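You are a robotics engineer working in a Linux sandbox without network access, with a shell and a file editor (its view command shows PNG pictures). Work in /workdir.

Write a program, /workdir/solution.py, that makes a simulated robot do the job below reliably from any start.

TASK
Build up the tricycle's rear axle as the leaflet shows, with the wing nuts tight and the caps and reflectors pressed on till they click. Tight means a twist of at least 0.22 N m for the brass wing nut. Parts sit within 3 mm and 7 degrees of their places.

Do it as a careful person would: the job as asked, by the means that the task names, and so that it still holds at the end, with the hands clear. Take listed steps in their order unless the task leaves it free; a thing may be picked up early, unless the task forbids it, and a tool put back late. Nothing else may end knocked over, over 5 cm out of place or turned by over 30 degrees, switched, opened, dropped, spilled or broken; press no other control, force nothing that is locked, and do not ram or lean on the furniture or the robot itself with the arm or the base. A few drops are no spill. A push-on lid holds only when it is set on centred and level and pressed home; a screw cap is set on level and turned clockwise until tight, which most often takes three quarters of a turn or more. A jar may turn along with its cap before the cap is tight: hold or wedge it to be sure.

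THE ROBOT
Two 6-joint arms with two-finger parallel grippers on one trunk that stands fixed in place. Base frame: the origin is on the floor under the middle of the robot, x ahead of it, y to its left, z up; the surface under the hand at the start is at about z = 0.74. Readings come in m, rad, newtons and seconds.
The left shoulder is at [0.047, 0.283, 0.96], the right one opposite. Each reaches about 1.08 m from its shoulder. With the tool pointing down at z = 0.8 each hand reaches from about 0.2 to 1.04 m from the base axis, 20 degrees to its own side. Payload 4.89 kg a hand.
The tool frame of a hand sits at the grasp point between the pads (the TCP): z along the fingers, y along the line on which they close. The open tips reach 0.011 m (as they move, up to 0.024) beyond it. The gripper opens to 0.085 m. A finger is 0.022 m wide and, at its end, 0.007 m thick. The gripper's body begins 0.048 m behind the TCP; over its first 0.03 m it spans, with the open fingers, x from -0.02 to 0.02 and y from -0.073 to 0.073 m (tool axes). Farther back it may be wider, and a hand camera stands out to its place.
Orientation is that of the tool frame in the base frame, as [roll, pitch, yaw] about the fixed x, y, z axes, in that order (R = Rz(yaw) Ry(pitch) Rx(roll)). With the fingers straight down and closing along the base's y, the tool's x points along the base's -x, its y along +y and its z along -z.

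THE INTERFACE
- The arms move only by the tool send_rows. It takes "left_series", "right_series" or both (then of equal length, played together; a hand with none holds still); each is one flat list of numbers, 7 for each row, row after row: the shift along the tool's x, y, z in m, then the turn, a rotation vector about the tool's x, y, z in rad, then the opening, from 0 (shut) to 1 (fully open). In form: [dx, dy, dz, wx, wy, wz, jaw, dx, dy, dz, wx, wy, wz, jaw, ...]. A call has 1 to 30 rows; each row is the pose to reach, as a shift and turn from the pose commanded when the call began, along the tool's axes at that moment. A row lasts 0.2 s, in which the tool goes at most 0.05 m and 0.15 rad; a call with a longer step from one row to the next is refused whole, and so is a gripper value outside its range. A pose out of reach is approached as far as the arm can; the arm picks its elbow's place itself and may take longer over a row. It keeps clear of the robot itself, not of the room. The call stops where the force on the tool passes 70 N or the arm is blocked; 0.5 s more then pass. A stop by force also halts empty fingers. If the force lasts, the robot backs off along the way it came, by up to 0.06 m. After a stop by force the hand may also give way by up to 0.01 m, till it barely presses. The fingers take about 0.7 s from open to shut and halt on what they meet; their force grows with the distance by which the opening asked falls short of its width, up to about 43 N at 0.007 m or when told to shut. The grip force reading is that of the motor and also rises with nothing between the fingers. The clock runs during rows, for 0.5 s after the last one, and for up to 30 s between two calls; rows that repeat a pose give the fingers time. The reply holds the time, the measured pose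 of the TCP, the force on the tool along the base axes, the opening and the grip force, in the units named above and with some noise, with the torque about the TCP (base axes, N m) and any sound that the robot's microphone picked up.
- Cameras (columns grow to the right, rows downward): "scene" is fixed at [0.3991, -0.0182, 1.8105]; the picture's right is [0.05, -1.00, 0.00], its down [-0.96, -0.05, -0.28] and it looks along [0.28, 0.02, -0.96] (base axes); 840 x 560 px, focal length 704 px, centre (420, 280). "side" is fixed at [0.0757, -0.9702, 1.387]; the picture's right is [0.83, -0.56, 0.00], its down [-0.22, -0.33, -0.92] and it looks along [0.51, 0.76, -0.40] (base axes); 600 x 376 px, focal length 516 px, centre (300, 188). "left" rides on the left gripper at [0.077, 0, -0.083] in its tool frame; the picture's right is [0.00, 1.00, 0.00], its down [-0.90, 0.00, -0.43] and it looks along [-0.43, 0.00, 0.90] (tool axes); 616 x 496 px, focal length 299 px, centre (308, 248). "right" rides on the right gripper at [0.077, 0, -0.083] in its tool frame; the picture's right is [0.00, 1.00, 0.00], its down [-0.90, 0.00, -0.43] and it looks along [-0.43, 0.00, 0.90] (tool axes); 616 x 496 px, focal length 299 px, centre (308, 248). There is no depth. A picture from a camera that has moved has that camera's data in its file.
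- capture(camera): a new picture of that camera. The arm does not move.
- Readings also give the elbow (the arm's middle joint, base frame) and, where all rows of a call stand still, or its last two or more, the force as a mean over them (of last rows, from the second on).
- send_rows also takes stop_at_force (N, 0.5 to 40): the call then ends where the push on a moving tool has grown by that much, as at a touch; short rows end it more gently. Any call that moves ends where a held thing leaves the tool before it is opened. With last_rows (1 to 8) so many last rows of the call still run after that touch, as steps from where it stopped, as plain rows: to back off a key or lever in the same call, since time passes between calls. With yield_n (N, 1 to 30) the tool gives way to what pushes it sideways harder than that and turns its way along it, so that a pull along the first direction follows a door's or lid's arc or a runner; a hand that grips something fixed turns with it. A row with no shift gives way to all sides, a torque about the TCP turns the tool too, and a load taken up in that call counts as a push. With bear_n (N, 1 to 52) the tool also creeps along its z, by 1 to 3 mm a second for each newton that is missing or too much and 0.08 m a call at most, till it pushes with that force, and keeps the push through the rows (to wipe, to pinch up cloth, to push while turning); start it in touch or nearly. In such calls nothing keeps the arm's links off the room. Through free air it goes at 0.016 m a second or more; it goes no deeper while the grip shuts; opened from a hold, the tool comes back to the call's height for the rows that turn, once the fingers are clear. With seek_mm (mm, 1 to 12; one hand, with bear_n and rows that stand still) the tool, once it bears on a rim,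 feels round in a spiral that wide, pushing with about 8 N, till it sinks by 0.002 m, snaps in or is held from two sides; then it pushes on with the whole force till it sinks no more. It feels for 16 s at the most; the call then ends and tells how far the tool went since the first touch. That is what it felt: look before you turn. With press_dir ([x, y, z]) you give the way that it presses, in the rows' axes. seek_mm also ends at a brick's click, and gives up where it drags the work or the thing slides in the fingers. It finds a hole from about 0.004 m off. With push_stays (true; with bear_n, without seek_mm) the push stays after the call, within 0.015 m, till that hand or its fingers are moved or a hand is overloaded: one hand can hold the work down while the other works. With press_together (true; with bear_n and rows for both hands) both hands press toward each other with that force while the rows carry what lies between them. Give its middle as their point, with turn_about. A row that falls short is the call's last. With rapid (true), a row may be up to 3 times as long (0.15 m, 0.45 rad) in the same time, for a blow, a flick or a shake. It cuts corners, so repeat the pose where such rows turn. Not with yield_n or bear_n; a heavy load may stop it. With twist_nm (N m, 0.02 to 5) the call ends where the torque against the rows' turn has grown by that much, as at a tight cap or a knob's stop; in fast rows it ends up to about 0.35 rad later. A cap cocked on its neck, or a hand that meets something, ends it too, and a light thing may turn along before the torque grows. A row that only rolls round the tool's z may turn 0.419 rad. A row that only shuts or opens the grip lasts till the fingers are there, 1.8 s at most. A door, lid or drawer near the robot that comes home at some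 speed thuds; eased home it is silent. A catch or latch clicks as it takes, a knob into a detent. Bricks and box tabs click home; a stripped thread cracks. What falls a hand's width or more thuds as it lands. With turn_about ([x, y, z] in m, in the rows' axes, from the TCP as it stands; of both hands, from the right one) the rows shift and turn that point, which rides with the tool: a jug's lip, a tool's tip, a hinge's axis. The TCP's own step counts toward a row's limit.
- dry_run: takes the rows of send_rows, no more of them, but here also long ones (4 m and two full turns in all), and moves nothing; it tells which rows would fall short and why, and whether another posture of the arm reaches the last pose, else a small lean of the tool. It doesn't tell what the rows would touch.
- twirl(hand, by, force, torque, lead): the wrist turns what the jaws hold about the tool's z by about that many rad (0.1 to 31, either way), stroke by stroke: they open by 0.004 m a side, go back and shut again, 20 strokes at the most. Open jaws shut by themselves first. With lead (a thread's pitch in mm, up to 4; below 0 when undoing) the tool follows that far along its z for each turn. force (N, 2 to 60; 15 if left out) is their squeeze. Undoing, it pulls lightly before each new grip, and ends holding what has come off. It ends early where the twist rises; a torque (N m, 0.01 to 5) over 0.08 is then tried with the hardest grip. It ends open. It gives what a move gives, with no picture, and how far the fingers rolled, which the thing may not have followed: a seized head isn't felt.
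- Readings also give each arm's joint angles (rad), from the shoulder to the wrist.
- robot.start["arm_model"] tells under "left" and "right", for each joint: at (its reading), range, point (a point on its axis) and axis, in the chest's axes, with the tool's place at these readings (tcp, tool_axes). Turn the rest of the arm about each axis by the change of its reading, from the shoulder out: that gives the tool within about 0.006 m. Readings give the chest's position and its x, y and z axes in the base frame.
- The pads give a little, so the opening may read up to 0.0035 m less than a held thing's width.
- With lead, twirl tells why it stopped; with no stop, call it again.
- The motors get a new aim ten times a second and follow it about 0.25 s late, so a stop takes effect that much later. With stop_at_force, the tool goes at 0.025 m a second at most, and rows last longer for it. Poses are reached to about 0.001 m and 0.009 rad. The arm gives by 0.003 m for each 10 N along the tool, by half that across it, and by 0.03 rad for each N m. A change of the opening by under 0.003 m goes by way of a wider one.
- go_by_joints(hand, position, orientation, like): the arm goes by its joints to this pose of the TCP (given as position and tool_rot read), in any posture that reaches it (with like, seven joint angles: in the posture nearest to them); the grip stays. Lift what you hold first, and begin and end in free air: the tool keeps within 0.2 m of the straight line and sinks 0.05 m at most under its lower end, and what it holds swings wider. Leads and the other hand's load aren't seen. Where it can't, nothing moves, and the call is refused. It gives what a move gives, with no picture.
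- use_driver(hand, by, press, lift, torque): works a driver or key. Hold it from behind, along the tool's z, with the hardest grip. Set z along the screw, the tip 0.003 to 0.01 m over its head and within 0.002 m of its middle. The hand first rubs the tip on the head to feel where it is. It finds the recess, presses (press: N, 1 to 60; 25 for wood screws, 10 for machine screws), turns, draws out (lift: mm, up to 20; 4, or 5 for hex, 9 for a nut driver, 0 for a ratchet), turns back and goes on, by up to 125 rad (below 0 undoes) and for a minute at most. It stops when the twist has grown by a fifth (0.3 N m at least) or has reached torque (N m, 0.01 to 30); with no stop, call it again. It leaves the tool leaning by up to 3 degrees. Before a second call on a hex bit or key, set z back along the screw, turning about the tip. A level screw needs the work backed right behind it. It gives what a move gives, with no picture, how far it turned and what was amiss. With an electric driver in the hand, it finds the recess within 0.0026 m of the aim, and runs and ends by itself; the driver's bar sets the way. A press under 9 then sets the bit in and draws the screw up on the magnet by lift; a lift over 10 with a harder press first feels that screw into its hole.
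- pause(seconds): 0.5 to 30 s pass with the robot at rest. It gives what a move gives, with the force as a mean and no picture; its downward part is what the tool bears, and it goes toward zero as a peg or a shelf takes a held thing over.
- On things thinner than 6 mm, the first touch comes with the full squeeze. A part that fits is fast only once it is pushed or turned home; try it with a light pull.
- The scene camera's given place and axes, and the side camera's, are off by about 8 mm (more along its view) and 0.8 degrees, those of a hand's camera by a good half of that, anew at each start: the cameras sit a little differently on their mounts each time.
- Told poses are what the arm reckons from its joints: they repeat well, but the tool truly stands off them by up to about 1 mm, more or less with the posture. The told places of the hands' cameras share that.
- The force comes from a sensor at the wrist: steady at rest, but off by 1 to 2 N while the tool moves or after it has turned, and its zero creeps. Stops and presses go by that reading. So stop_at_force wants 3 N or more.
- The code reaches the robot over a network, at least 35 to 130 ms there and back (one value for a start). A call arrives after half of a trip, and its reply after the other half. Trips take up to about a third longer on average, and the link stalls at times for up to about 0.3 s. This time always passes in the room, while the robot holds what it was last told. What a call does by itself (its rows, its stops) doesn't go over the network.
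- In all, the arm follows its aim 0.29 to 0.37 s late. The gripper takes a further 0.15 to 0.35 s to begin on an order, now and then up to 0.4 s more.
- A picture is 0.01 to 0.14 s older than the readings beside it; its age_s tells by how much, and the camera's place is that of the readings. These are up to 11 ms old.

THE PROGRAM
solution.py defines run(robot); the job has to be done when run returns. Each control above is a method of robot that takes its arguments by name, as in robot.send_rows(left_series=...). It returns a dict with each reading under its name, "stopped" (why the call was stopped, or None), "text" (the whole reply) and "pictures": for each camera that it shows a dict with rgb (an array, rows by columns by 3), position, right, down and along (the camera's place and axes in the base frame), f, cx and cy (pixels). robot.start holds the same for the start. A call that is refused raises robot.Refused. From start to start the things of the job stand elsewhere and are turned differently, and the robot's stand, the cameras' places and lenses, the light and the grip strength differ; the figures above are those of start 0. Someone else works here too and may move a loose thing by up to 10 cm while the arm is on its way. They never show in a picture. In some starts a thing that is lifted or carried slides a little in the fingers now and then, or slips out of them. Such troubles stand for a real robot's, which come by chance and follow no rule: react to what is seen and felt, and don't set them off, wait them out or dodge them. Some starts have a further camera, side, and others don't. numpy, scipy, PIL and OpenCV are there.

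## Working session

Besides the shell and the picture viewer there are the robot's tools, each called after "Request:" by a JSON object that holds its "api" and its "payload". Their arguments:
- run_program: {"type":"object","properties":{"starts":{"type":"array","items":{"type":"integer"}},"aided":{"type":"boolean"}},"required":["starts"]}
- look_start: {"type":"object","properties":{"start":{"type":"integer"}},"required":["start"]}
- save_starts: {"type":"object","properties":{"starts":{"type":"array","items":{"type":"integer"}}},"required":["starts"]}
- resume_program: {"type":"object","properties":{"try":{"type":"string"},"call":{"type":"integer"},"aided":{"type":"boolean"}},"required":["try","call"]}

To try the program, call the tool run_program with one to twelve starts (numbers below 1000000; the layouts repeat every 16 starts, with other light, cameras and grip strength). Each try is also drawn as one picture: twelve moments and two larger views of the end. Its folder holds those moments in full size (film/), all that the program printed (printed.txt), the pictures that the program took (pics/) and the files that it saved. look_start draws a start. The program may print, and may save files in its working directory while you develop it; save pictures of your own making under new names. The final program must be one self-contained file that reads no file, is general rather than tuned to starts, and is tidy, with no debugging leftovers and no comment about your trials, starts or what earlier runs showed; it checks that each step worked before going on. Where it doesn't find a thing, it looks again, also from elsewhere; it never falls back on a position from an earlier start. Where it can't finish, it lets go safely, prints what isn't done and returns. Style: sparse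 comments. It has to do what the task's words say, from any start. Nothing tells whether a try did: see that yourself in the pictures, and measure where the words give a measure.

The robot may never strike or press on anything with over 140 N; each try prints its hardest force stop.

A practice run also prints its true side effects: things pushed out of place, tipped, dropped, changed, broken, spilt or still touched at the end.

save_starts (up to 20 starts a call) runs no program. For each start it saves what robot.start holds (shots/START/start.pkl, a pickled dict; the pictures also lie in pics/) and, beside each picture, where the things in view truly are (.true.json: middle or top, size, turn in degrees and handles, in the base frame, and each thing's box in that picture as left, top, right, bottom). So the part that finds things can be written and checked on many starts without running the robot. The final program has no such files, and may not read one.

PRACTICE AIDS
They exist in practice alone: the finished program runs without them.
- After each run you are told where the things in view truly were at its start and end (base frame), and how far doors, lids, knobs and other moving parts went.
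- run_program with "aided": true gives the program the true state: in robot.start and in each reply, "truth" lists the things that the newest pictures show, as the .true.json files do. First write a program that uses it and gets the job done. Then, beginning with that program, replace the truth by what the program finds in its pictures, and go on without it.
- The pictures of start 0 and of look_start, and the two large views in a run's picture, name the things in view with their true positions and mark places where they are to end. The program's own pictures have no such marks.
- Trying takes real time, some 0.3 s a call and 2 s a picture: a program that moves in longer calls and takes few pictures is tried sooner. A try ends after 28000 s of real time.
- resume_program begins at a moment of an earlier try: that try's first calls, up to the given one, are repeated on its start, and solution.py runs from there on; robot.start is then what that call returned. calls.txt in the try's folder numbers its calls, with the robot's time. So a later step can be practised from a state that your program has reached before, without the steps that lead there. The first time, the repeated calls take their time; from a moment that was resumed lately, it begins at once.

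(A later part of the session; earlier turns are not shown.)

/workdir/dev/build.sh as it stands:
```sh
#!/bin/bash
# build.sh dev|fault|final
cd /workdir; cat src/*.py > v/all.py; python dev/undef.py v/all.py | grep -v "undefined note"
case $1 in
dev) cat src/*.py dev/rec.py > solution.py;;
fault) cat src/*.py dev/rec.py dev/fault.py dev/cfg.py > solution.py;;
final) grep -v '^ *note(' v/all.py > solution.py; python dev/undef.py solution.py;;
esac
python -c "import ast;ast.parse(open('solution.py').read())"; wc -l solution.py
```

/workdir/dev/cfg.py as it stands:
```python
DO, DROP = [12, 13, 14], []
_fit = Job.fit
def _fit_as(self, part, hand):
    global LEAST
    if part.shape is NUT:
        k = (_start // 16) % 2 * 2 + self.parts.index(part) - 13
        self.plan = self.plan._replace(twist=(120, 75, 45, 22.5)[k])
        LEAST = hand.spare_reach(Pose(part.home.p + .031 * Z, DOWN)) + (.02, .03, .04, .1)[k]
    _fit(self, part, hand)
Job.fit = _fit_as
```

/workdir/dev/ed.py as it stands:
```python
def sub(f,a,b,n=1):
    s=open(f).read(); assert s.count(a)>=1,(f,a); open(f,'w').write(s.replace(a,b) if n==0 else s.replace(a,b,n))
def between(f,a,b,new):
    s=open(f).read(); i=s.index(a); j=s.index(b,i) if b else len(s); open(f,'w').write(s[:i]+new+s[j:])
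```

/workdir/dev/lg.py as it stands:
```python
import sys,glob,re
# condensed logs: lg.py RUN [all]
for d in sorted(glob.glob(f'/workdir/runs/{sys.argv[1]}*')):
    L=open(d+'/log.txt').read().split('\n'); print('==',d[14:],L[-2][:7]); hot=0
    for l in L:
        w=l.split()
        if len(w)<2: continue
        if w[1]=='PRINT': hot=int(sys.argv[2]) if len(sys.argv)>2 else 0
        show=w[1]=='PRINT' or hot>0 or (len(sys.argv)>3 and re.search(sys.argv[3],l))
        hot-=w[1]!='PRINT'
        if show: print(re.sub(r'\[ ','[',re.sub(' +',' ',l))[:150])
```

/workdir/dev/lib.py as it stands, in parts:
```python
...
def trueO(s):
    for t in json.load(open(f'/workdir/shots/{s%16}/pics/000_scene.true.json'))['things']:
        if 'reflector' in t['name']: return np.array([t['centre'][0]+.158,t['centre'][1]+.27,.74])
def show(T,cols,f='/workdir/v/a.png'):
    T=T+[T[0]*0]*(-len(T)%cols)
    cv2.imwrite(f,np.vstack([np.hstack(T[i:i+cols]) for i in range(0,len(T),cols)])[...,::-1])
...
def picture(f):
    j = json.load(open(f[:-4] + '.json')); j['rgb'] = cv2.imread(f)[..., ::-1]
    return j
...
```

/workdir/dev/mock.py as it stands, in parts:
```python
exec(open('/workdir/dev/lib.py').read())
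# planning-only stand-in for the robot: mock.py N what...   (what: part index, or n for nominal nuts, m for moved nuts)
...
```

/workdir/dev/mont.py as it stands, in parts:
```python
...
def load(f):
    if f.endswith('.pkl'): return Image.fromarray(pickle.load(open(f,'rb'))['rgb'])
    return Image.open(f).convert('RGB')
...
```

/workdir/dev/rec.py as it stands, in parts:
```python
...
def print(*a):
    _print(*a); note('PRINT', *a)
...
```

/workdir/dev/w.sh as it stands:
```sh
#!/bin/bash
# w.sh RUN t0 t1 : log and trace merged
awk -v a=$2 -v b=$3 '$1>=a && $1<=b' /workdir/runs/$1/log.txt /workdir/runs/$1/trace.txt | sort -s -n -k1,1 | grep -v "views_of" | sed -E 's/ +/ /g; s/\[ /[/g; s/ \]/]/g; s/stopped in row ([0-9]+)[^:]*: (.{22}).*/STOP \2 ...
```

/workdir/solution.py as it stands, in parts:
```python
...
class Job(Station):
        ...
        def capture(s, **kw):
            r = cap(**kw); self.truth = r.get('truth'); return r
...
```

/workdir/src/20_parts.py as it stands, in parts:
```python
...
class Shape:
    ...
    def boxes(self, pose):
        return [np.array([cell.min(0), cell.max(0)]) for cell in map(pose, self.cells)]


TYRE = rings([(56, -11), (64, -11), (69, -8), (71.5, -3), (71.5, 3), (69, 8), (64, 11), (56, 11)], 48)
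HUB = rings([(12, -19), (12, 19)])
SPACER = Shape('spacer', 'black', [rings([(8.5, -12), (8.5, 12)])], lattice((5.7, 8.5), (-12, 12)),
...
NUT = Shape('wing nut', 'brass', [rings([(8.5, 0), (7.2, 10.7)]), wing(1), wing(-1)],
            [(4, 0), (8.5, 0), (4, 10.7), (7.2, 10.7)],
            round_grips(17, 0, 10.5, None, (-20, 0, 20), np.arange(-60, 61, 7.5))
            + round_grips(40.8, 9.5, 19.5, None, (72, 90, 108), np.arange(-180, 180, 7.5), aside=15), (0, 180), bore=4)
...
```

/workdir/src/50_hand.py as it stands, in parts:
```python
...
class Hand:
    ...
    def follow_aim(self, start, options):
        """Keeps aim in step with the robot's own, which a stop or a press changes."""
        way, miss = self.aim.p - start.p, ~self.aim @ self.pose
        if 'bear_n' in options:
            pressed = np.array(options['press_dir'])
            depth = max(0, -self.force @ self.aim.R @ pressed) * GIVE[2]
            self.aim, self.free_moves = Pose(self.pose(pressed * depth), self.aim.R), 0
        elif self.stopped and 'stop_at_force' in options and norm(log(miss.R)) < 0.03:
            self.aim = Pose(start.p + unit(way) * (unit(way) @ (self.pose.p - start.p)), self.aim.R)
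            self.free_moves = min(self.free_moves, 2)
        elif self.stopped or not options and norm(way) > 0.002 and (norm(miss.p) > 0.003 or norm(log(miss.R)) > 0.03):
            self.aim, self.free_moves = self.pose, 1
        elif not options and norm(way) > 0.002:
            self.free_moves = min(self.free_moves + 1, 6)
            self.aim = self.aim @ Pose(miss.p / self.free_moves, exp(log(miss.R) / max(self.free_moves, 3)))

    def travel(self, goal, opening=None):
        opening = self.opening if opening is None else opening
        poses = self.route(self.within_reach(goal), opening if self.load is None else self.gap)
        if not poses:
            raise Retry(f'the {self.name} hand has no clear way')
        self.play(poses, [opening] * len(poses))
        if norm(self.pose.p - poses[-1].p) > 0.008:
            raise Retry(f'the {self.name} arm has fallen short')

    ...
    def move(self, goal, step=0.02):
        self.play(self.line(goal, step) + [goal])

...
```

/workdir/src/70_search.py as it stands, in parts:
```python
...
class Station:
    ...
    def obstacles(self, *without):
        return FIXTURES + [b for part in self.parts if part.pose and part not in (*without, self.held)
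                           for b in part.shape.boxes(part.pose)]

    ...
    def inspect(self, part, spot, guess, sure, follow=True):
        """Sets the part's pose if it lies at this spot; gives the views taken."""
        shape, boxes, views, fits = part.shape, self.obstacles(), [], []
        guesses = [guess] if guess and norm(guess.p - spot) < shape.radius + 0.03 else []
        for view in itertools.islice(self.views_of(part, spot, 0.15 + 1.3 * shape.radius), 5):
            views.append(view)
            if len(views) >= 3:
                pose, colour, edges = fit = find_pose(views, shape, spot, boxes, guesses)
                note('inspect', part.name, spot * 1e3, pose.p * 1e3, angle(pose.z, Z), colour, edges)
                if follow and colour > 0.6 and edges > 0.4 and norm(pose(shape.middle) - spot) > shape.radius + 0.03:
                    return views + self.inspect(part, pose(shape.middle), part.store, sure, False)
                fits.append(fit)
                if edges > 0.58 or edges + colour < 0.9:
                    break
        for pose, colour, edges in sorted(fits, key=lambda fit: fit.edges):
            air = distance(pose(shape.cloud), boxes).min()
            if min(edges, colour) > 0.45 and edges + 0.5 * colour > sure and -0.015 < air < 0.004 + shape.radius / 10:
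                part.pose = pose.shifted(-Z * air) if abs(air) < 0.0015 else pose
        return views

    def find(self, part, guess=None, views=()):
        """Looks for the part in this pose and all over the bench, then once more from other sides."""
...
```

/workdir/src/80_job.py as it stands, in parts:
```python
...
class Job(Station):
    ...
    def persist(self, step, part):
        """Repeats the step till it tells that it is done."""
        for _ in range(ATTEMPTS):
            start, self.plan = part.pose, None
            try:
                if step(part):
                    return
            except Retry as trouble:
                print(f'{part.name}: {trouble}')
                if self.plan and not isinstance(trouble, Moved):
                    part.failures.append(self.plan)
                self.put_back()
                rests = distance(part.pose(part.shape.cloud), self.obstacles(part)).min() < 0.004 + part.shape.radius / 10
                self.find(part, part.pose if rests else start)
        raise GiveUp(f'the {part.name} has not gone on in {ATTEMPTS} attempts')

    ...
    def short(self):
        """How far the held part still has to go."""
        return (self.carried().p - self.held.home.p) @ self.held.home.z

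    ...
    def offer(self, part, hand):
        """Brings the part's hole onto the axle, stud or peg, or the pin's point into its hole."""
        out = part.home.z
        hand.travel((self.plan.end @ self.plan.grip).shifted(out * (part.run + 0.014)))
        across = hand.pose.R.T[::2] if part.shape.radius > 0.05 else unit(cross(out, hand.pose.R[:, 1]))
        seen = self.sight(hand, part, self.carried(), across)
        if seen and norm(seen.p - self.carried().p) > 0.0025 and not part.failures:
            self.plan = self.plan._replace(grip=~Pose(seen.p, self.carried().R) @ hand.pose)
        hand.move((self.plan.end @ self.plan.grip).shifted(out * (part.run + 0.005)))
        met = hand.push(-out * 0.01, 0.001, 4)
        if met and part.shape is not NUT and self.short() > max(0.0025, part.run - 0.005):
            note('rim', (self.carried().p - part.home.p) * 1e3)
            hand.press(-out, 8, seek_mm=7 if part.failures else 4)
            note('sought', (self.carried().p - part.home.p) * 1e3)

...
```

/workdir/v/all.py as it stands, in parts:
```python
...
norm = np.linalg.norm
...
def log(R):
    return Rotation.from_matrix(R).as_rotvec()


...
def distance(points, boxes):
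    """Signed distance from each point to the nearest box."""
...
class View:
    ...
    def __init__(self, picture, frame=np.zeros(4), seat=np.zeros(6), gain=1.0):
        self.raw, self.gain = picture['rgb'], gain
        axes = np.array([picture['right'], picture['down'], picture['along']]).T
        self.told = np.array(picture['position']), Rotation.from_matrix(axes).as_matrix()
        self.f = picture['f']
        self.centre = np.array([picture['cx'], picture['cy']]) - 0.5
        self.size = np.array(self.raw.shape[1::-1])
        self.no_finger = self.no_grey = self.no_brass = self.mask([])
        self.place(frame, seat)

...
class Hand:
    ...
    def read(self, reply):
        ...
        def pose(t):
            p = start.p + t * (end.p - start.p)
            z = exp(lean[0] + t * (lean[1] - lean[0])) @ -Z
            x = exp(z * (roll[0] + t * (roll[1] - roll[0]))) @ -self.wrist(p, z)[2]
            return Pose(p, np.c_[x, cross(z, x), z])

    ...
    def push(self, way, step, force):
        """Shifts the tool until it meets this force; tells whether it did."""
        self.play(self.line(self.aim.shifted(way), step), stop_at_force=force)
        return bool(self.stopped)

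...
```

```bash
cd /workdir && awk '$2>338 && $2<400 {printf "%s:%s%s ", $1,$2,($4=="capture"?"C":"")}' runs/024_start179/calls.txt; ls runs/024_start179/pics | grep png | sed -n 20,70p | tr '\n' ' '; cat > dev/pp.py <<'EOF'
exec(open('/workdir/dev/lib.py').read())
# pp.py RUN scale n...: pictures by number
T=[]
for n in sys.argv[3:]:
    f=glob.glob(f'runs/{sys.argv[1]}/pics/{int(n):03d}_*.png')[0]; j=picture(f); k=float(sys.argv[2])
    im=cv2.resize(np.ascontiguousarray(j['rgb'][100:420,120:500]),None,fx=k,fy=k); cv2.putText(im,n,(2,12),0,.5,(255,255,0)); T.append(im)
    z=.9*np.array(j['along'])-.43*np.array(j['down']); x=-.43*np.array(j['along'])-.9*np.array(j['down'])
    print(n,(np.array(j['position'])-.077*x+.083*z-trueO(int(sys.argv[1].split('start')[1])))*1e3,z,x)
show(T,min(len(T),4))
EOF
python dev/pp.py 024_start179 1 82 88 90 99 111 123 137 147 159
```

```text
164:338.3 165:340.0 166:342.5 167:342.6C 168:345.6 169:345.7C 170:350.2 171:350.3C 172:362.6 173:367.1 174:367.2C 175:368.4 176:371.1 177:373.8 178:375.7 179:377.6 180:379.6 181:381.7 182:384.1 183:385.6 184:387.4 185:387.4C 186:393.7 187:393.8C 188:394.9 189:397.6 043_right.png 046_right.png 059_right.png 064_left.png 077_left.png 081_right.png 088_right.png 095_right.png 099_left.png 105_left.png 112_left.png 114_left.png 125_left.png 127_left.png 130_left.png 132_left.png 134_left.png 136_left.png 139_left.png 152_left.png 154_left.png 157_left.png 159_left.png 161_left.png 163_left.png 165_left.png 168_left.png 179_left.png 181_left.png 183_left.png 185_left.png 188_left.png 190_left.png 192_left.png 202_left.png 204_left.png 206_left.png 210_left.png 222_left.png 224_left.png 233_left.png 252_left.png 254_left.png 256_left.png 258_left.png 260_left.png 262_left.png 265_left.png 267_left.png 269_left.png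 272_right.png Traceback (most recent call last):
  File "/workdir/dev/pp.py", line 5, in <module>
    f=glob.glob(f'runs/{sys.argv[1]}/pics/{int(n):03d}_*.png')[0]; j=picture(f); k=float(sys.argv[2])
      ~~~~~~~~~~~~~~~~~~~~~~~~~~~~~~~~~~~~~~~~~~~~~~~~~~~~~~~~^^^
IndexError: list index out of range
```

```bash
cd /workdir && python - <<'EOF'
exec(open('dev/ed.py').read())
sub('dev/pp.py',"""f=glob.glob(f'runs/{sys.argv[1]}/pics/{int(n):03d}_*.png')[0];""","""f=dict(zip([l.split()[0] for l in open(f'runs/{sys.argv[1]}/calls.txt') if 'capture' in l],[f for f in sorted(glob.glob(f'runs/{sys.argv[1]}/pics/*.png'),key=lambda f:int(f.split('/')[-1].split('_')[0])) if '/000' not in f]))[n];""")
EOF
python dev/pp.py 024_start179 1 81 87 89 98 110 122 136 146 158 167 174 187
```

```text
81 [ -4.   205.05 121.3 ] [ 0.  0. -1.] [-0.  1.  0.]
87 [ -4.42 101.69 155.66] [-0.    0.01 -1.  ] [0.01 1.   0.01]
89 [-157.94  104.9    75.58] [-0.   -0.25 -0.96] [ 0.01  0.96 -0.25]
98 [-157.9    83.58  105.71] [-0.01 -0.26 -0.96] [ 0.    0.96 -0.26]
110 [-55.29 281.63  60.12] [ 0.  0. -1.] [-1.  0. -0.]
122 [-48.87 285.2   84.21] [ 0.22  0.13 -0.96] [-0.84 -0.48 -0.25]
136 [-160.57  110.31   59.49] [ 0.05 -0.69 -0.72] [ 0.05 -0.72  0.69]
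146 [-129.38   77.09   91.61] [ 0.  0. -1.] [-1. -0. -0.]
158 [-87.36 115.52  60.7 ] [ 0.26  0.   -0.96] [-0.96 -0.   -0.26]
167 [-75.13 112.16  84.33] [ 0.22 -0.12 -0.97] [-0.84  0.48 -0.25]
174 [-100.16  105.78   57.11] [ 0.48  0.13 -0.86] [0.83 0.22 0.5 ]
187 [-156.99   47.37   49.49] [ 0.    0.86 -0.5 ] [0.   0.5  0.86]
```

View /workdir/v/a.png

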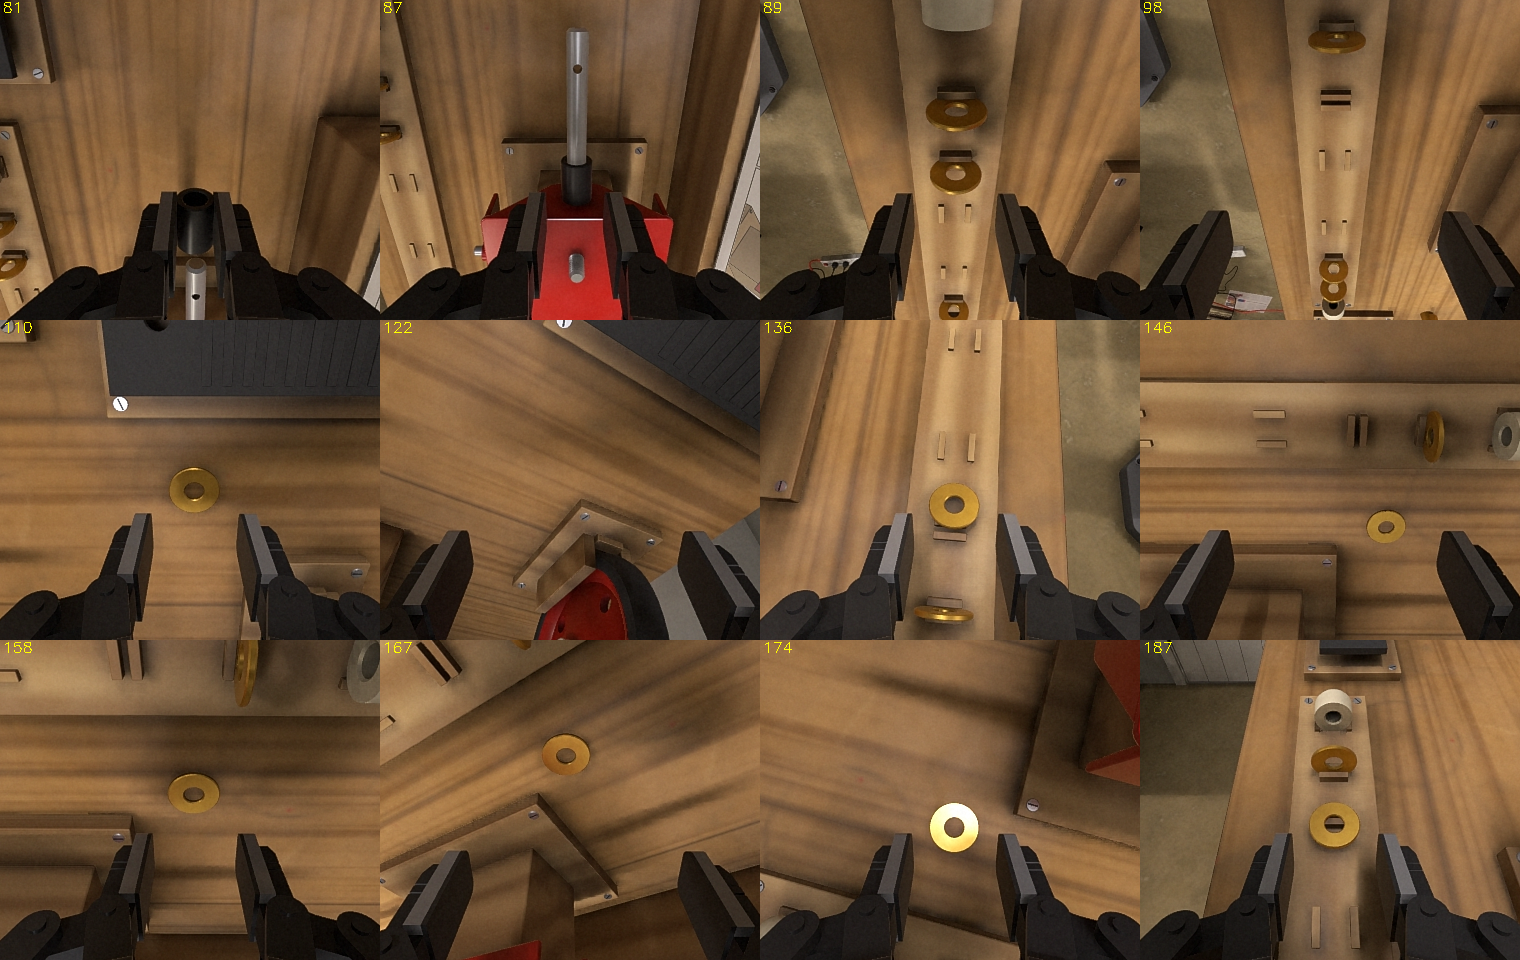

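```bash
cd /workdir && awk '$2>393 && $2<470 {printf "%s:%s%s ", $1,$2,($4=="capture"?"C":"")}' runs/024_start179/calls.txt; echo; python dev/pp.py 024_start179 1 $(awk '$2>394 && $4=="capture" {printf "%s ", $1}' runs/024_start179/calls.txt | cut -d' ' -f1-4)
```

```text
186:393.7 187:393.8C 188:394.9 189:397.6 190:400.3 191:401.4 192:402.9 193:405.0 194:410.2 195:410.3C 196:411.5 197:414.4 198:415.5 199:416.4 200:417.6 201:418.6 202:419.9 203:420.9 204:422.1 205:423.0 206:424.3 207:425.2 208:426.7 209:427.8 210:429.1 211:430.9 212:433.4 213:433.5C 214:436.0 215:436.1C 216:441.7 217:441.8C 218:445.0 219:445.1C 220:446.6 221:446.7C 222:449.1 223:449.2C 224:451.0 225:451.1C 226:454.3 227:454.4C 228:457.7 229:457.8C 230:459.8 231:462.3 232:462.4C 233:464.2 234:464.3C 235:467.3 
195 [ -3.07 207.97 114.46] [ 0.   -0.49 -0.87] [ 0.    0.87 -0.49]
213 [-157.27  106.27   96.28] [-0.   -0.5  -0.86] [-0.    0.86 -0.5 ]
215 [-180.42   49.97   82.67] [ 0.13  0.22 -0.96] [0.48 0.83 0.26]
217 [-210.89   91.92   78.26] [ 0.86 -0.   -0.5 ] [-0.5   0.01 -0.86]
```

View /workdir/v/a.png

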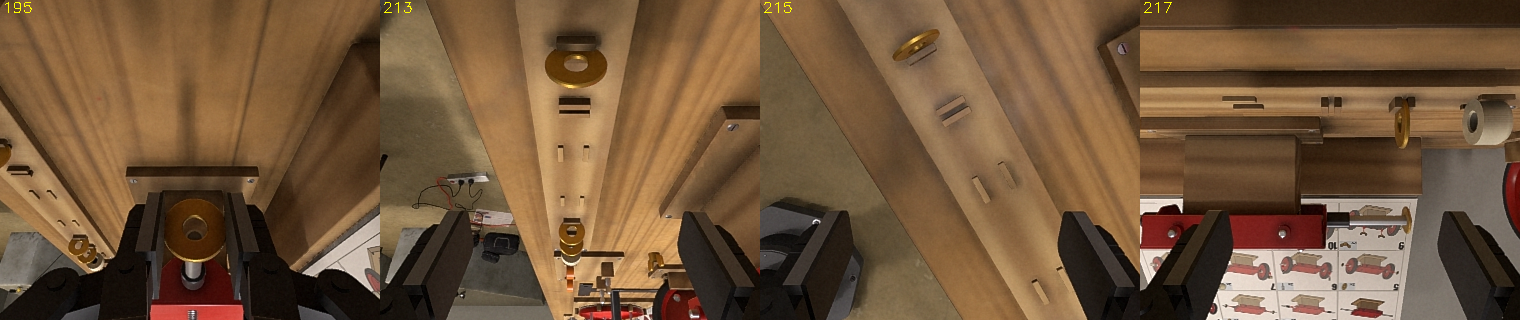

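```bash
cd /workdir && cat > dev/peek.py <<'EOF'
def run(robot):
    r = robot.start
    for k in ('left', 'right'):
        print(k, r[k+'_position'], r[k+'_contact_force'], r[k+'_finger_gap'], r['stopped'])
    for t in robot.capture(camera='scene')['truth']:
        if NAME in t['name']: print({k: v for k, v in t.items() if k not in ('box', 'name', 'size')})
    robot.capture(camera='left'); robot.capture(camera='right')
NAME = 'washer'
EOF
cp dev/peek.py solution.py
```

```text
(no output)
```

Request:
{"api": "resume_program", "payload": {"try": "024_start179", "call": 196, "aided": true}}

```text
start 179: the program ran to its end; ended at 412 s after 3 calls; force stops 0; side effects: axle inner is still touched; picture: runs/026_start179/film.png
truly, at the start (base frame, m): axle spacer middle [0.743, 0.18, 0.757], turned 0.0 degrees; axle washer middle [0.743, 0.23, 0.763], turned 0.0 degrees; axle washer middle [0.743, 0.27, 0.763], turned 0.0 degrees; repainted wheel middle [0.95, 0.49, 0.82], turned 0.0 degrees; linch pin middle [0.8, -0.135, 0.772], turned -90.0 degrees; axle spacer middle [0.743, 0.1, 0.757], turned 0.0 degrees; axle washer middle [0.743, 0.05, 0.763], turned 0.0 degrees; axle washer middle [0.743, 0.01, 0.763], turned 0.0 degrees; repainted wheel middle [0.95, -0.21, 0.82], turned 0.0 degrees; linch pin middle [0.8, -0.235, 0.772], turned -90.0 degrees; rubber tread middle [0.76, 0.465, 0.764], turned -90.0 degrees; axle cap middle [0.743, 0.32, 0.762], turned 0.0 degrees; tail reflector middle [0.742, -0.13, 0.761], turned -90.0 degrees; brass wing nut middle [0.819, -0.004, 0.751], turned -106.0 degrees; axle cap middle [0.743, -0.04, 0.762], turned 0.0 degrees; tail reflector middle [0.742, -0.24, 0.761], turned -90.0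 degrees
truly, at the end (base frame, m): axle spacer middle [0.897, 0.237, 0.84], turned 0.0 degrees; axle washer middle [0.897, 0.324, 0.842], turned -3.0 degrees; axle washer middle [0.743, 0.27, 0.763], turned 0.0 degrees; repainted wheel middle [0.95, 0.49, 0.82], turned 0.0 degrees; linch pin middle [0.8, -0.135, 0.772], turned -90.0 degrees; axle spacer middle [0.897, 0.043, 0.84], turned 0.0 degrees; axle washer middle [0.743, 0.05, 0.763], turned 0.0 degrees; axle washer middle [0.743, 0.01, 0.763], turned 0.0 degrees; repainted wheel middle [0.95, -0.21, 0.82], turned 0.0 degrees; linch pin middle [0.8, -0.235, 0.772], turned -90.0 degrees; rubber tread middle [0.76, 0.465, 0.764], turned -90.0 degrees; axle cap middle [0.743, 0.32, 0.762], turned 0.0 degrees; tail reflector middle [0.742, -0.13, 0.761], turned -90.0 degrees; brass wing nut middle [0.87, -0.111, 0.751], turned -106.0 degrees; axle cap middle [0.743, -0.04, 0.762], turned 0.0 degrees; tail reflector middle [0.742, -0.24, 0.761], turned -90.0 degrees
left [0.8968, 0.3383, 0.8538] [-0.1, 3.9, 0.6] 0.0276 None
right [0.6398, -0.3484, 1.0215] [-0.2, 0.0, -0.2] 0.0255 None
{'centre': [0.897, 0.324, 0.842], 'yaw': -3.0, 'tilt': 90, 'foot_top_z': [0.826, 0.857]}
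{'centre': [0.743, 0.27, 0.763], 'yaw': 0.0, 'tilt': 90, 'foot_top_z': [0.745, 0.78]}
{'centre': [0.743, 0.05, 0.763], 'yaw': 0.0, 'tilt': 90, 'foot_top_z': [0.745, 0.78]}
{'centre': [0.743, 0.01, 0.763], 'yaw': 0.0, 'tilt': 90, 'foot_top_z': [0.745, 0.78]}
```

Request:
{"api": "resume_program", "payload": {"try": "024_start179", "call": 207, "aided": true}}

```text
start 179: the program ran to its end; ended at 426 s after 3 calls; force stops 0; side effects: axle inner is still touched; picture: runs/027_start179/film.png
truly, at the start (base frame, m): axle spacer middle [0.743, 0.18, 0.757], turned 0.0 degrees; axle washer middle [0.743, 0.23, 0.763], turned 0.0 degrees; axle washer middle [0.743, 0.27, 0.763], turned 0.0 degrees; repainted wheel middle [0.95, 0.49, 0.82], turned 0.0 degrees; linch pin middle [0.8, -0.135, 0.772], turned -90.0 degrees; axle spacer middle [0.743, 0.1, 0.757], turned 0.0 degrees; axle washer middle [0.743, 0.05, 0.763], turned 0.0 degrees; axle washer middle [0.743, 0.01, 0.763], turned 0.0 degrees; repainted wheel middle [0.95, -0.21, 0.82], turned 0.0 degrees; linch pin middle [0.8, -0.235, 0.772], turned -90.0 degrees; rubber tread middle [0.76, 0.465, 0.764], turned -90.0 degrees; axle cap middle [0.743, 0.32, 0.762], turned 0.0 degrees; tail reflector middle [0.742, -0.13, 0.761], turned -90.0 degrees; brass wing nut middle [0.819, -0.004, 0.751], turned -106.0 degrees; axle cap middle [0.743, -0.04, 0.762], turned 0.0 degrees; tail reflector middle [0.742, -0.24, 0.761], turned -90.0 degrees
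truly, at the end (base frame, m): axle spacer middle [0.897, 0.237, 0.84], turned 0.0 degrees; axle washer middle [0.897, 0.314, 0.841], turned -56.0 degrees; axle washer middle [0.743, 0.27, 0.763], turned 0.0 degrees; repainted wheel middle [0.95, 0.49, 0.82], turned 0.0 degrees; linch pin middle [0.8, -0.135, 0.772], turned -90.0 degrees; axle spacer middle [0.897, 0.043, 0.84], turned 0.0 degrees; axle washer middle [0.743, 0.05, 0.763], turned 0.0 degrees; axle washer middle [0.743, 0.01, 0.763], turned 0.0 degrees; repainted wheel middle [0.95, -0.21, 0.82], turned 0.0 degrees; linch pin middle [0.8, -0.235, 0.772], turned -90.0 degrees; rubber tread middle [0.76, 0.465, 0.764], turned -90.0 degrees; axle cap middle [0.743, 0.32, 0.762], turned 0.0 degrees; tail reflector middle [0.742, -0.13, 0.761], turned -90.0 degrees; brass wing nut middle [0.87, -0.111, 0.751], turned -106.0 degrees; axle cap middle [0.743, -0.04, 0.762], turned 0.0 degrees; tail reflector middle [0.742, -0.24, 0.761], turned -90.0 degrees
left [0.8965, 0.3272, 0.8531] [1.5, -0.6, -0.9] 0.0273 None
right [0.6399, -0.3485, 1.0214] [-0.3, 0.6, 0.1] 0.0255 None
{'centre': [0.897, 0.314, 0.841], 'yaw': -56.0, 'tilt': 107, 'foot_top_z': [0.825, 0.857]}
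{'centre': [0.743, 0.27, 0.763], 'yaw': 0.0, 'tilt': 90, 'foot_top_z': [0.745, 0.78]}
{'centre': [0.743, 0.05, 0.763], 'yaw': 0.0, 'tilt': 90, 'foot_top_z': [0.745, 0.78]}
{'centre': [0.743, 0.01, 0.763], 'yaw': 0.0, 'tilt': 90, 'foot_top_z': [0.745, 0.78]}
```

```bash
cd /workdir && for d in runs/0{19,20,21,22,23,25}_*; do awk -v d=$d '$2=="plan"{p=$3" "$4} $2=="rim"||$2=="sought"{print substr(d,6),$1,p,$2,$3,$4,$5,$6}' $d/log.txt; done | sed -E 's/ +/ /g; s/\[ /[/' | paste - - | awk '{print}' | sed -E 's/\t[^ ]+ [^ ]+ [a-z]+ [a-z0-9.]+ sought/ ->/' | cut -c1-110 | head -50; python dev/lg.py 025 0 "sight.*washer" | head -20
```

```text
020_start114 420.8 right cap rim [0.4 -8.9 -0.3] -> [0.7 0.3 -0.7]
020_start114 826.7 left reflector rim [-4.2 0.6 -0.6]  -> [0.3 0.8 -0.9]
020_start115 283.6 right wheel rim [0.1 -61.7 0.1] -> [-2.9 -26.9 -0.6]
020_start116 221.8 right wheel rim [-0.2 -62.7 -0.3] -> [1.4 0.1 -2.2]
020_start116 428.4 right cap rim [0.6 -8.8 -0.1] -> [1.2 0.1 -0.3]
020_start118 115.9 right spacer rim [-0.2 -87.8 -0.7] -> [0. -7.8 -0.7]
020_start120 210.8 right washer rim [0.4 -63.9 -0.1] -> [0.8 0.1 0.1] 
020_start121 253.0 right washer rim [0.2 -63.7 -0.1] -> [0.4 -1.2 -0.
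020_start122 228.5 left wheel rim [-0.1 60.5 0.2]  -> [-4.2 35.8 0.6] 
020_start123 237.4 left wheel rim [-0.3 61.2 0.5]  -> [-0. -0.3 0.2] 
020_start123 451.1 left tread rim [-1. -0. 13.2]  -> [0.3 -0.3 1.
021_start129 291.0 left spacer rim [0.3 88. -0.5] -> [0.1 8.6 -0.7]
021_start130 438.6 right washer rim [-0.7 -62.1 -0.9] -> [-0.4 2.1 -1.4] 
021_start130 1079.8 right cap rim [-0.4 -8.9 0.2]  -> [-0.9 0.7 -0.5] 
021_start131 316.8 left washer rim [0.1 65.2 -0.2] -> [0.3 -0.3 2.2]
021_start131 435.2 right wheel rim [0.2 -59.9 -0.1] -> [0.8 1.8 -0.6]
021_start131 580.8 right washer rim [0.3 -22.5 -0.3] -> [1.1 0.7 -0.5]
021_start131 888.4 right cap rim [0.3 -11. 0.9] -> [0.6 0. -1.
021_start140 321.4 left tread rim [-0. 0.5 11.7]  -> [-0.7 0.5 0.5] 
021_start140 1079.5 left reflector rim [-6.8 -0.7 -0. ] -> [-1.2 0.9 -0.5] 
021_start141 766.5 right washer rim [-0.5 -22.2 -0.9] -> [-0.7 0.9 -0.7] 
021_start141 1328.8 right cap rim [-0.4 -9.3 0. ] -> [-0.8 -0.1 0.6] 
021_start142 400.1 left wheel rim [0.1 62.8 0.4] -> [0.4 61.1 2.6]
021_start142 610.3 left wheel rim [0.2 63. 0.2] -> [-0.5 51.3 5.2] 
021_start142 691.2 left wheel rim [0.5 62.3 0.7] -> [-0.9 51.6 2.5] 
021_start142 761.2 left wheel rim [0.2 65.3 -0.4] -> [-2.3 52.2 -2.1] 
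021_start142 986.2 right washer rim [-0. -22.8 0.1] -> [1. 3.7 -1.4]
021_start143 216.1 left washer rim [0.3 63.8 0.3] -> [-0.1 -0.4 0.4] 
021_start143 947.2 left cap rim [0.2 9.9 0.3]  -> [-0.1 0.1 1.3] 
022_start145 184.2 left spacer rim [-0.2 87.8 -0.7]  -> [-0.4 8.9 -0.9] 
022_start151 188.8 right washer rim [0.2 -64. -0.4] -> [-0.7 0.2 0.3] 
022_start156 328.0 right washer rim [0.4 -23.3 -0.3] -> [-0.6 0.9 0.2] 
022_start156 882.1 left reflector rim [-5. -0.4 0. ] -> [0.6 1. -0.2]
022_start157 441.1 left cap rim [0.2 9.6 -1.1] -> [-0.2 0.1 -1.7] 
022_start158 97.0 right spacer rim [-0.1 -89. -0.3] -> [-0.8 -9. -0.1] 
022_start159 120.6 right spacer rim [-0.2 -88.3 -0.4] -> [-0.6 -14.5 -0.3]
022_start159 301.3 right washer rim [0.4 -63.9 -0. -> [-1.4 1.7 -2.3] 
022_start159 426.7 right washer rim [-0.5 -22.5 -0.4] -> [-0.9 1.1 -0.2] 
022_start164 219.8 right washer rim [0.2 -64.1 -0.4] -> [1.3 0.1 -0.1]
022_start164 353.0 right washer rim [-0.1 -24.7 -0.9] -> [0.2 0.5 1.5] 
022_start170 1103.2 left reflector rim [-5.1 0. -0.4]  -> [-5. -0.8 0.8] 
022_start170 1179.2 left reflector rim [-5.6 -0.2 -0.9]  -> [-5.2 -2.7 5.1] 
025_start179 949.2 right reflector rim [-5. 0.6 0.4]  -> [0.9 -1.2 -1.8]
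== 025_start179  994.6 
 194.9 sight left washer [-0.1 0.6 0. ] 0.81
 206.4 sight left washer [0. 0. 0.1] 0.76
 218.1 sight left washer [0.1 0.7 0. ] 0.8
 226.4 sight right washer [-0.3 -0.8 0. ] 0.8
 238.2 sight right washer [0.2 0. -0.8] 0.78
 249.7 sight right washer [-0.3 -0.7 0. ] 0.8
 315.6 sight left washer [-0. 0.5 0. ] 0.82
 327.7 sight left washer [-0. 0. -0.4] 0.84
 337.3 sight left washer [-0.1 0.5 0. ] 0.86
 345.2 sight right washer [-0.2 -0.9 0. ] 0.74
 357.4 sight right washer [0. 0. -0.6] 0.8
 367.0 sight right washer [-0.2 -0.2 0. ] 0.83
 879.3 PRINT right reflector: the part has slipped in the right hand
 994.6 PRINT The rear axle is built up.
```

```bash
cd /workdir && python - <<'EOF'
exec(open('dev/ed.py').read())
sub('src/80_job.py',"""        met = hand.push(-out * 0.01, 0.001, 4)
        if met and part.shape is not NUT and self.short() > max(0.0025, part.run - 0.005):""","""        met = hand.push(-out * (0.016 if part.run > 0.015 else 0.01), 0.001, 4)
        if met and part.shape is not NUT and self.short() > 0.0025:""")
sub('src/80_job.py',"""                rests = distance(part.pose(part.shape.cloud), self.obstacles(part)).min() < 0.004 + part.shape.radius / 10
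                self.find(part, part.pose if rests else start)""","""                self.find(part, part.pose if part.shape.rests(part.pose, self.obstacles(part)) else start)""")
sub('src/20_parts.py',"""for cell in map(pose, self.cells)]
""","""for cell in map(pose, self.cells)]

    def rests(self, pose, boxes):
        return distance(pose(np.vstack([self.cloud, self.middle])), boxes).min() < 0.004 + self.radius / 10
""")
sub('src/70_search.py',"and -0.015 < air < 0.004 + shape.radius / 10:","and air > -0.015 and shape.rests(pose, boxes):")
EOF
grep -l "fallen short" runs/*/printed.txt; awk '$2>440 && $2<560 {printf "%s:%s%s ", $1,$2,($4=="capture"?"C":"")}' runs/024_start181/calls.txt
```

```text
runs/021_start142/printed.txt
runs/022_start170/printed.txt
runs/024_start181/printed.txt
195:441.8 196:443.6 197:443.7C 198:446.9 199:447.0C 200:450.2 201:452.1 202:454.2 203:457.1 204:457.1C 205:458.4 206:461.4 207:463.0 208:465.8 209:466.8 210:469.5 211:470.5 212:472.1 213:473.9 214:474.1C 215:478.2 216:481.0 217:481.1C 218:484.3 219:485.9 220:488.1 221:490.9 222:491.1C 223:492.3 224:495.1 225:507.1 226:508.1 227:509.7 228:511.5 229:511.6C 230:516.1 231:518.2 232:518.4C 233:521.9 234:522.0C 235:527.5 236:527.6C 237:531.8 238:531.9C 239:533.1 240:536.0 241:538.2 242:540.3 243:547.3 244:547.4C 245:548.6 246:551.6 247:553.0 248:555.0 249:556.8 250:556.9C 
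```

```bash
cd /workdir && grep -h -B1 "fallen short" runs/021_start142/log.txt runs/022_start170/log.txt | cut -c1-150; for r in 021_start142 022_start170; do t=$(grep "fallen short" runs/$r/log.txt | head -1 | awk '{print $1}'); dev/w.sh $r $(echo "$t-8" | bc) $t; done; python dev/pp.py 024_start181 1 222 229 232 | head; python - <<'EOF'
import pickle
s=pickle.load(open('/workdir/shots/5/start.pkl','rb')); print(s['arm_model']['right']['range'], s['chest position'])
EOF
```

```text
1232.4 plan left cap 8.3 left w26 off [-5.3  0.  20. ] tilt 60>30 turn 94 to [-157.   179.5   21.5]
1243.4 PRINT left cap: the left arm has fallen short
--
 655.5 plan right wing nut 9.3 right w41 off [-3.5 -0.  26.5] tilt 68>24 turn 94 to [-125.4 -327.6   12. ]
 663.4 PRINT right wing nut: the right arm has fallen short
222 [  -4.95 -194.99  119.32] [-0. -0. -1.] [ 0. -1.  0.]
229 [  -3.2  -170.41  153.24] [-0.01 -0.03 -1.  ] [-0.   -1.    0.03]
232 [-146.67  333.9   236.14] [-0.  0. -1.] [-0.5   0.86  0.  ]
[[-2.96706, 2.96706], [-1.65806, 1.95477], [0.0, 0.0], [0.03491, 2.86234], [-1.15192, 4.76475], [-2.96706, 2.96706], [-3.05433, 3.05433]] [-0.0, 0.0001, 0.96]bash: bc: command not found
bash: bc: command not found
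```

```bash
cd /workdir && dev/w.sh 021_start142 1228 1252; dev/w.sh 022_start170 650 668; cat > dev/peek.py <<'EOF'
def run(robot):
    print(robot.start['text'])
EOF
cp dev/peek.py solution.py
```

```text
1232.4 inspect left cap [-82. 205.2 9.] [-82.4 205.3 9.2] 180 0.6179 0.7733
1232.4 plan left cap 8.3 left w26 off [-5.3 0. 20.] tilt 60>30 turn 94 to [-157. 179.5 21.5]
1243.4 PRINT left cap: the left arm has fallen short
1243.4 left travel<pick [-105. 168.4 100.2] F[-4.4 -1.2 -0.6] gap 35.3 
 650.1 right tighten<mount [-2.7 57.7 154.9] F[-1.1 0.6 0.5] gap 21.5 
 651.1 right tighten<mount [-2.7 57.8 154.9] F[-0.8 0.7 1.] gap 23.8 
 652.0 right tighten<mount [-2.7 57.8 154.8] F[-0.4 0.6 0.9] gap 24.2 
 653.8 stroke 10 [4. 7. 36. 54.] 1 []
 653.8 right set_opening<tighten [-2.7 57.8 154.9] F[-0.3 0.1 0.6] gap 52.3 
 655.5 sight left N [0.2 0. 0.] 0.85
 655.5 plan right N 9.3 right w41 off [-3.5 -0. 26.5] tilt 68>24 turn 94 to [-125.4 -327.6 12.]
 655.5 right move<tighten [-6. 55.8 190.1] F[-0.8 0.6 -0.1] gap 52.3 
 663.4 PRINT right N: the right arm has fallen short
 663.4 right travel<pick [-293. -358.3 40.8] F[-2.4 -0.5 2.2] gap 50.3 
```

Request:
{"api": "resume_program", "payload": {"try": "024_start181", "call": 230}}

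```text
start 181: the program ran to its end; ended at 516 s after 0 calls; force stops 0; side effects: none; picture: runs/028_start181/film.png
truly, at the start (base frame, m): axle spacer middle [0.643, 0.13, 0.757], turned 0.0 degrees; axle washer middle [0.643, 0.18, 0.763], turned 0.0 degrees; axle washer middle [0.643, 0.22, 0.763], turned 0.0 degrees; repainted wheel middle [0.85, 0.44, 0.82], turned 0.0 degrees; linch pin middle [0.7, -0.185, 0.772], turned -90.0 degrees; axle spacer middle [0.643, 0.05, 0.757], turned 0.0 degrees; axle washer middle [0.643, 0.0, 0.763], turned 0.0 degrees; axle washer middle [0.643, -0.04, 0.763], turned 0.0 degrees; repainted wheel middle [0.85, -0.26, 0.82], turned 0.0 degrees; linch pin middle [0.7, -0.285, 0.772], turned -90.0 degrees; rubber tread middle [0.66, 0.415, 0.764], turned -90.0 degrees; axle cap middle [0.643, 0.269, 0.762], turned 0.0 degrees; tail reflector middle [0.642, -0.18, 0.761], turned -90.0 degrees; brass wing nut middle [0.854, -0.119, 0.751], turned -112.0 degrees; axle cap middle [0.643, -0.09, 0.762], turned 0.0 degrees; tail reflector middle [0.642, -0.29, 0.761], turned -90.0 degrees
truly, at the end (base frame, m): axle spacer middle [0.797, 0.187, 0.84], turned 0.0 degrees; axle washer middle [0.797, 0.2, 0.84], turned 0.0 degrees; axle washer middle [0.797, 0.24, 0.84], turned 0.0 degrees; repainted wheel middle [0.797, 0.22, 0.839], turned 0.0 degrees; linch pin middle [0.798, 0.248, 0.846], turned -90.0 degrees; axle spacer middle [0.797, -0.007, 0.84], turned 0.0 degrees; axle washer middle [0.797, -0.021, 0.84], turned 0.0 degrees; axle washer middle [0.797, -0.061, 0.84], turned 0.0 degrees; repainted wheel middle [0.797, -0.041, 0.84], turned 0.0 degrees; linch pin middle [0.797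, -0.068, 0.846], turned -90.0 degrees; rubber tread middle [0.66, 0.415, 0.764], turned -90.0 degrees; axle cap middle [0.797, 0.263, 0.84], turned 0.0 degrees; tail reflector middle [0.642, -0.18, 0.761], turned -90.0 degrees; brass wing nut middle [0.835, -0.162, 0.751], turned -112.0 degrees; axle cap middle [0.797, -0.083, 0.84], turned 0.0 degrees; tail reflector middle [0.642, -0.29, 0.761], turned -90.0 degrees
t: 516.1
left_position: [0.5389, 0.5795, 1.0198]
left_tool_rot: [-3.14, 0.174, 2.093]
left_contact_force: [-1.1, -0.9, 1.1]
left_wrist_torque: [0.17, -0.14, 0.07]
left_finger_gap: 0.0357
left_grasp_force: 0.1
left_joint angles: [-0.677, 0.019, 0.0, 1.873, 1.864, 1.398, -1.728]
left_elbow: [0.0709, 0.42, 1.3849]
right_position: [0.5405, -0.3977, 1.0284]
right_tool_rot: [-3.138, 0.159, -2.091]
right_contact_force: [1.3, 0.6, 0.4]
right_wrist_torque: [-0.11, 0.21, 0.06]
right_finger_gap: 0.0347
right_grasp_force: 0.1
right_joint angles: [-0.318, -0.075, 0.0, 1.958, 1.918, 1.415, -1.365]
right_elbow: [0.032, -0.4031, 1.384]
right joints allow a turn about the tool's z of: [4.363, -1.571]
chest position: [0.0001, -0.0, 0.9599]
chest axes: [[1.0, -0.0001, 0.0], [0.0001, 1.0, 0.0], [0.0, 0.0, 1.0]]
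```

```bash
cd /workdir && python - <<'EOF'
exec(open('dev/ed.py').read())
sub('src/50_hand.py',"""        elif self.stopped or not options and norm(way) > 0.002 and (norm(miss.p) > 0.003 or norm(log(miss.R)) > 0.03):
            self.aim, self.free_moves = self.pose, 1
        elif not options and norm(way) > 0.002:
""","""        elif self.stopped or free and (norm(miss.p) > 0.003 or norm(log(miss.R)) > 0.02):
            self.aim, self.free_moves = self.pose, 1
        elif free:
""")
sub('src/50_hand.py',"""        way, miss = self.aim.p - start.p, ~self.aim @ self.pose
""","""        way, miss = self.aim.p - start.p, ~self.aim @ self.pose
        free = not options and norm(way) > 0.002
""")
sub('src/50_hand.py',"""        if norm(self.pose.p - poses[-1].p) > 0.008:
""","""        if 0.003 < norm(self.pose.p - poses[-1].p) < 0.015:
            self.move(poses[-1])
        if norm(self.pose.p - poses[-1].p) > 0.008:
""")
open('dev/cfg.py','w').write('''DO, DROP = [([12, 13, 14, 15, 16], [12, 13, 15, 16, 16]), (range(12), [0, 2, 4, 7, 8, 11]), (range(12), [1, 3, 3, 5, 6, 9, 10]),
            ([12, 13, 14, 15, 16], [12, 12, 14, 15, 15, 16])][(_start + _start // 16) % 4]
''')
EOF
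dev/build.sh fault
```

```text
unknown attrs {'Refused', 'stop', 'send_rows', '_replace', 'capture', 'x'}
unused {'__matmul__', '__call__', '__invert__', '__init__'}
1737 solution.py
```

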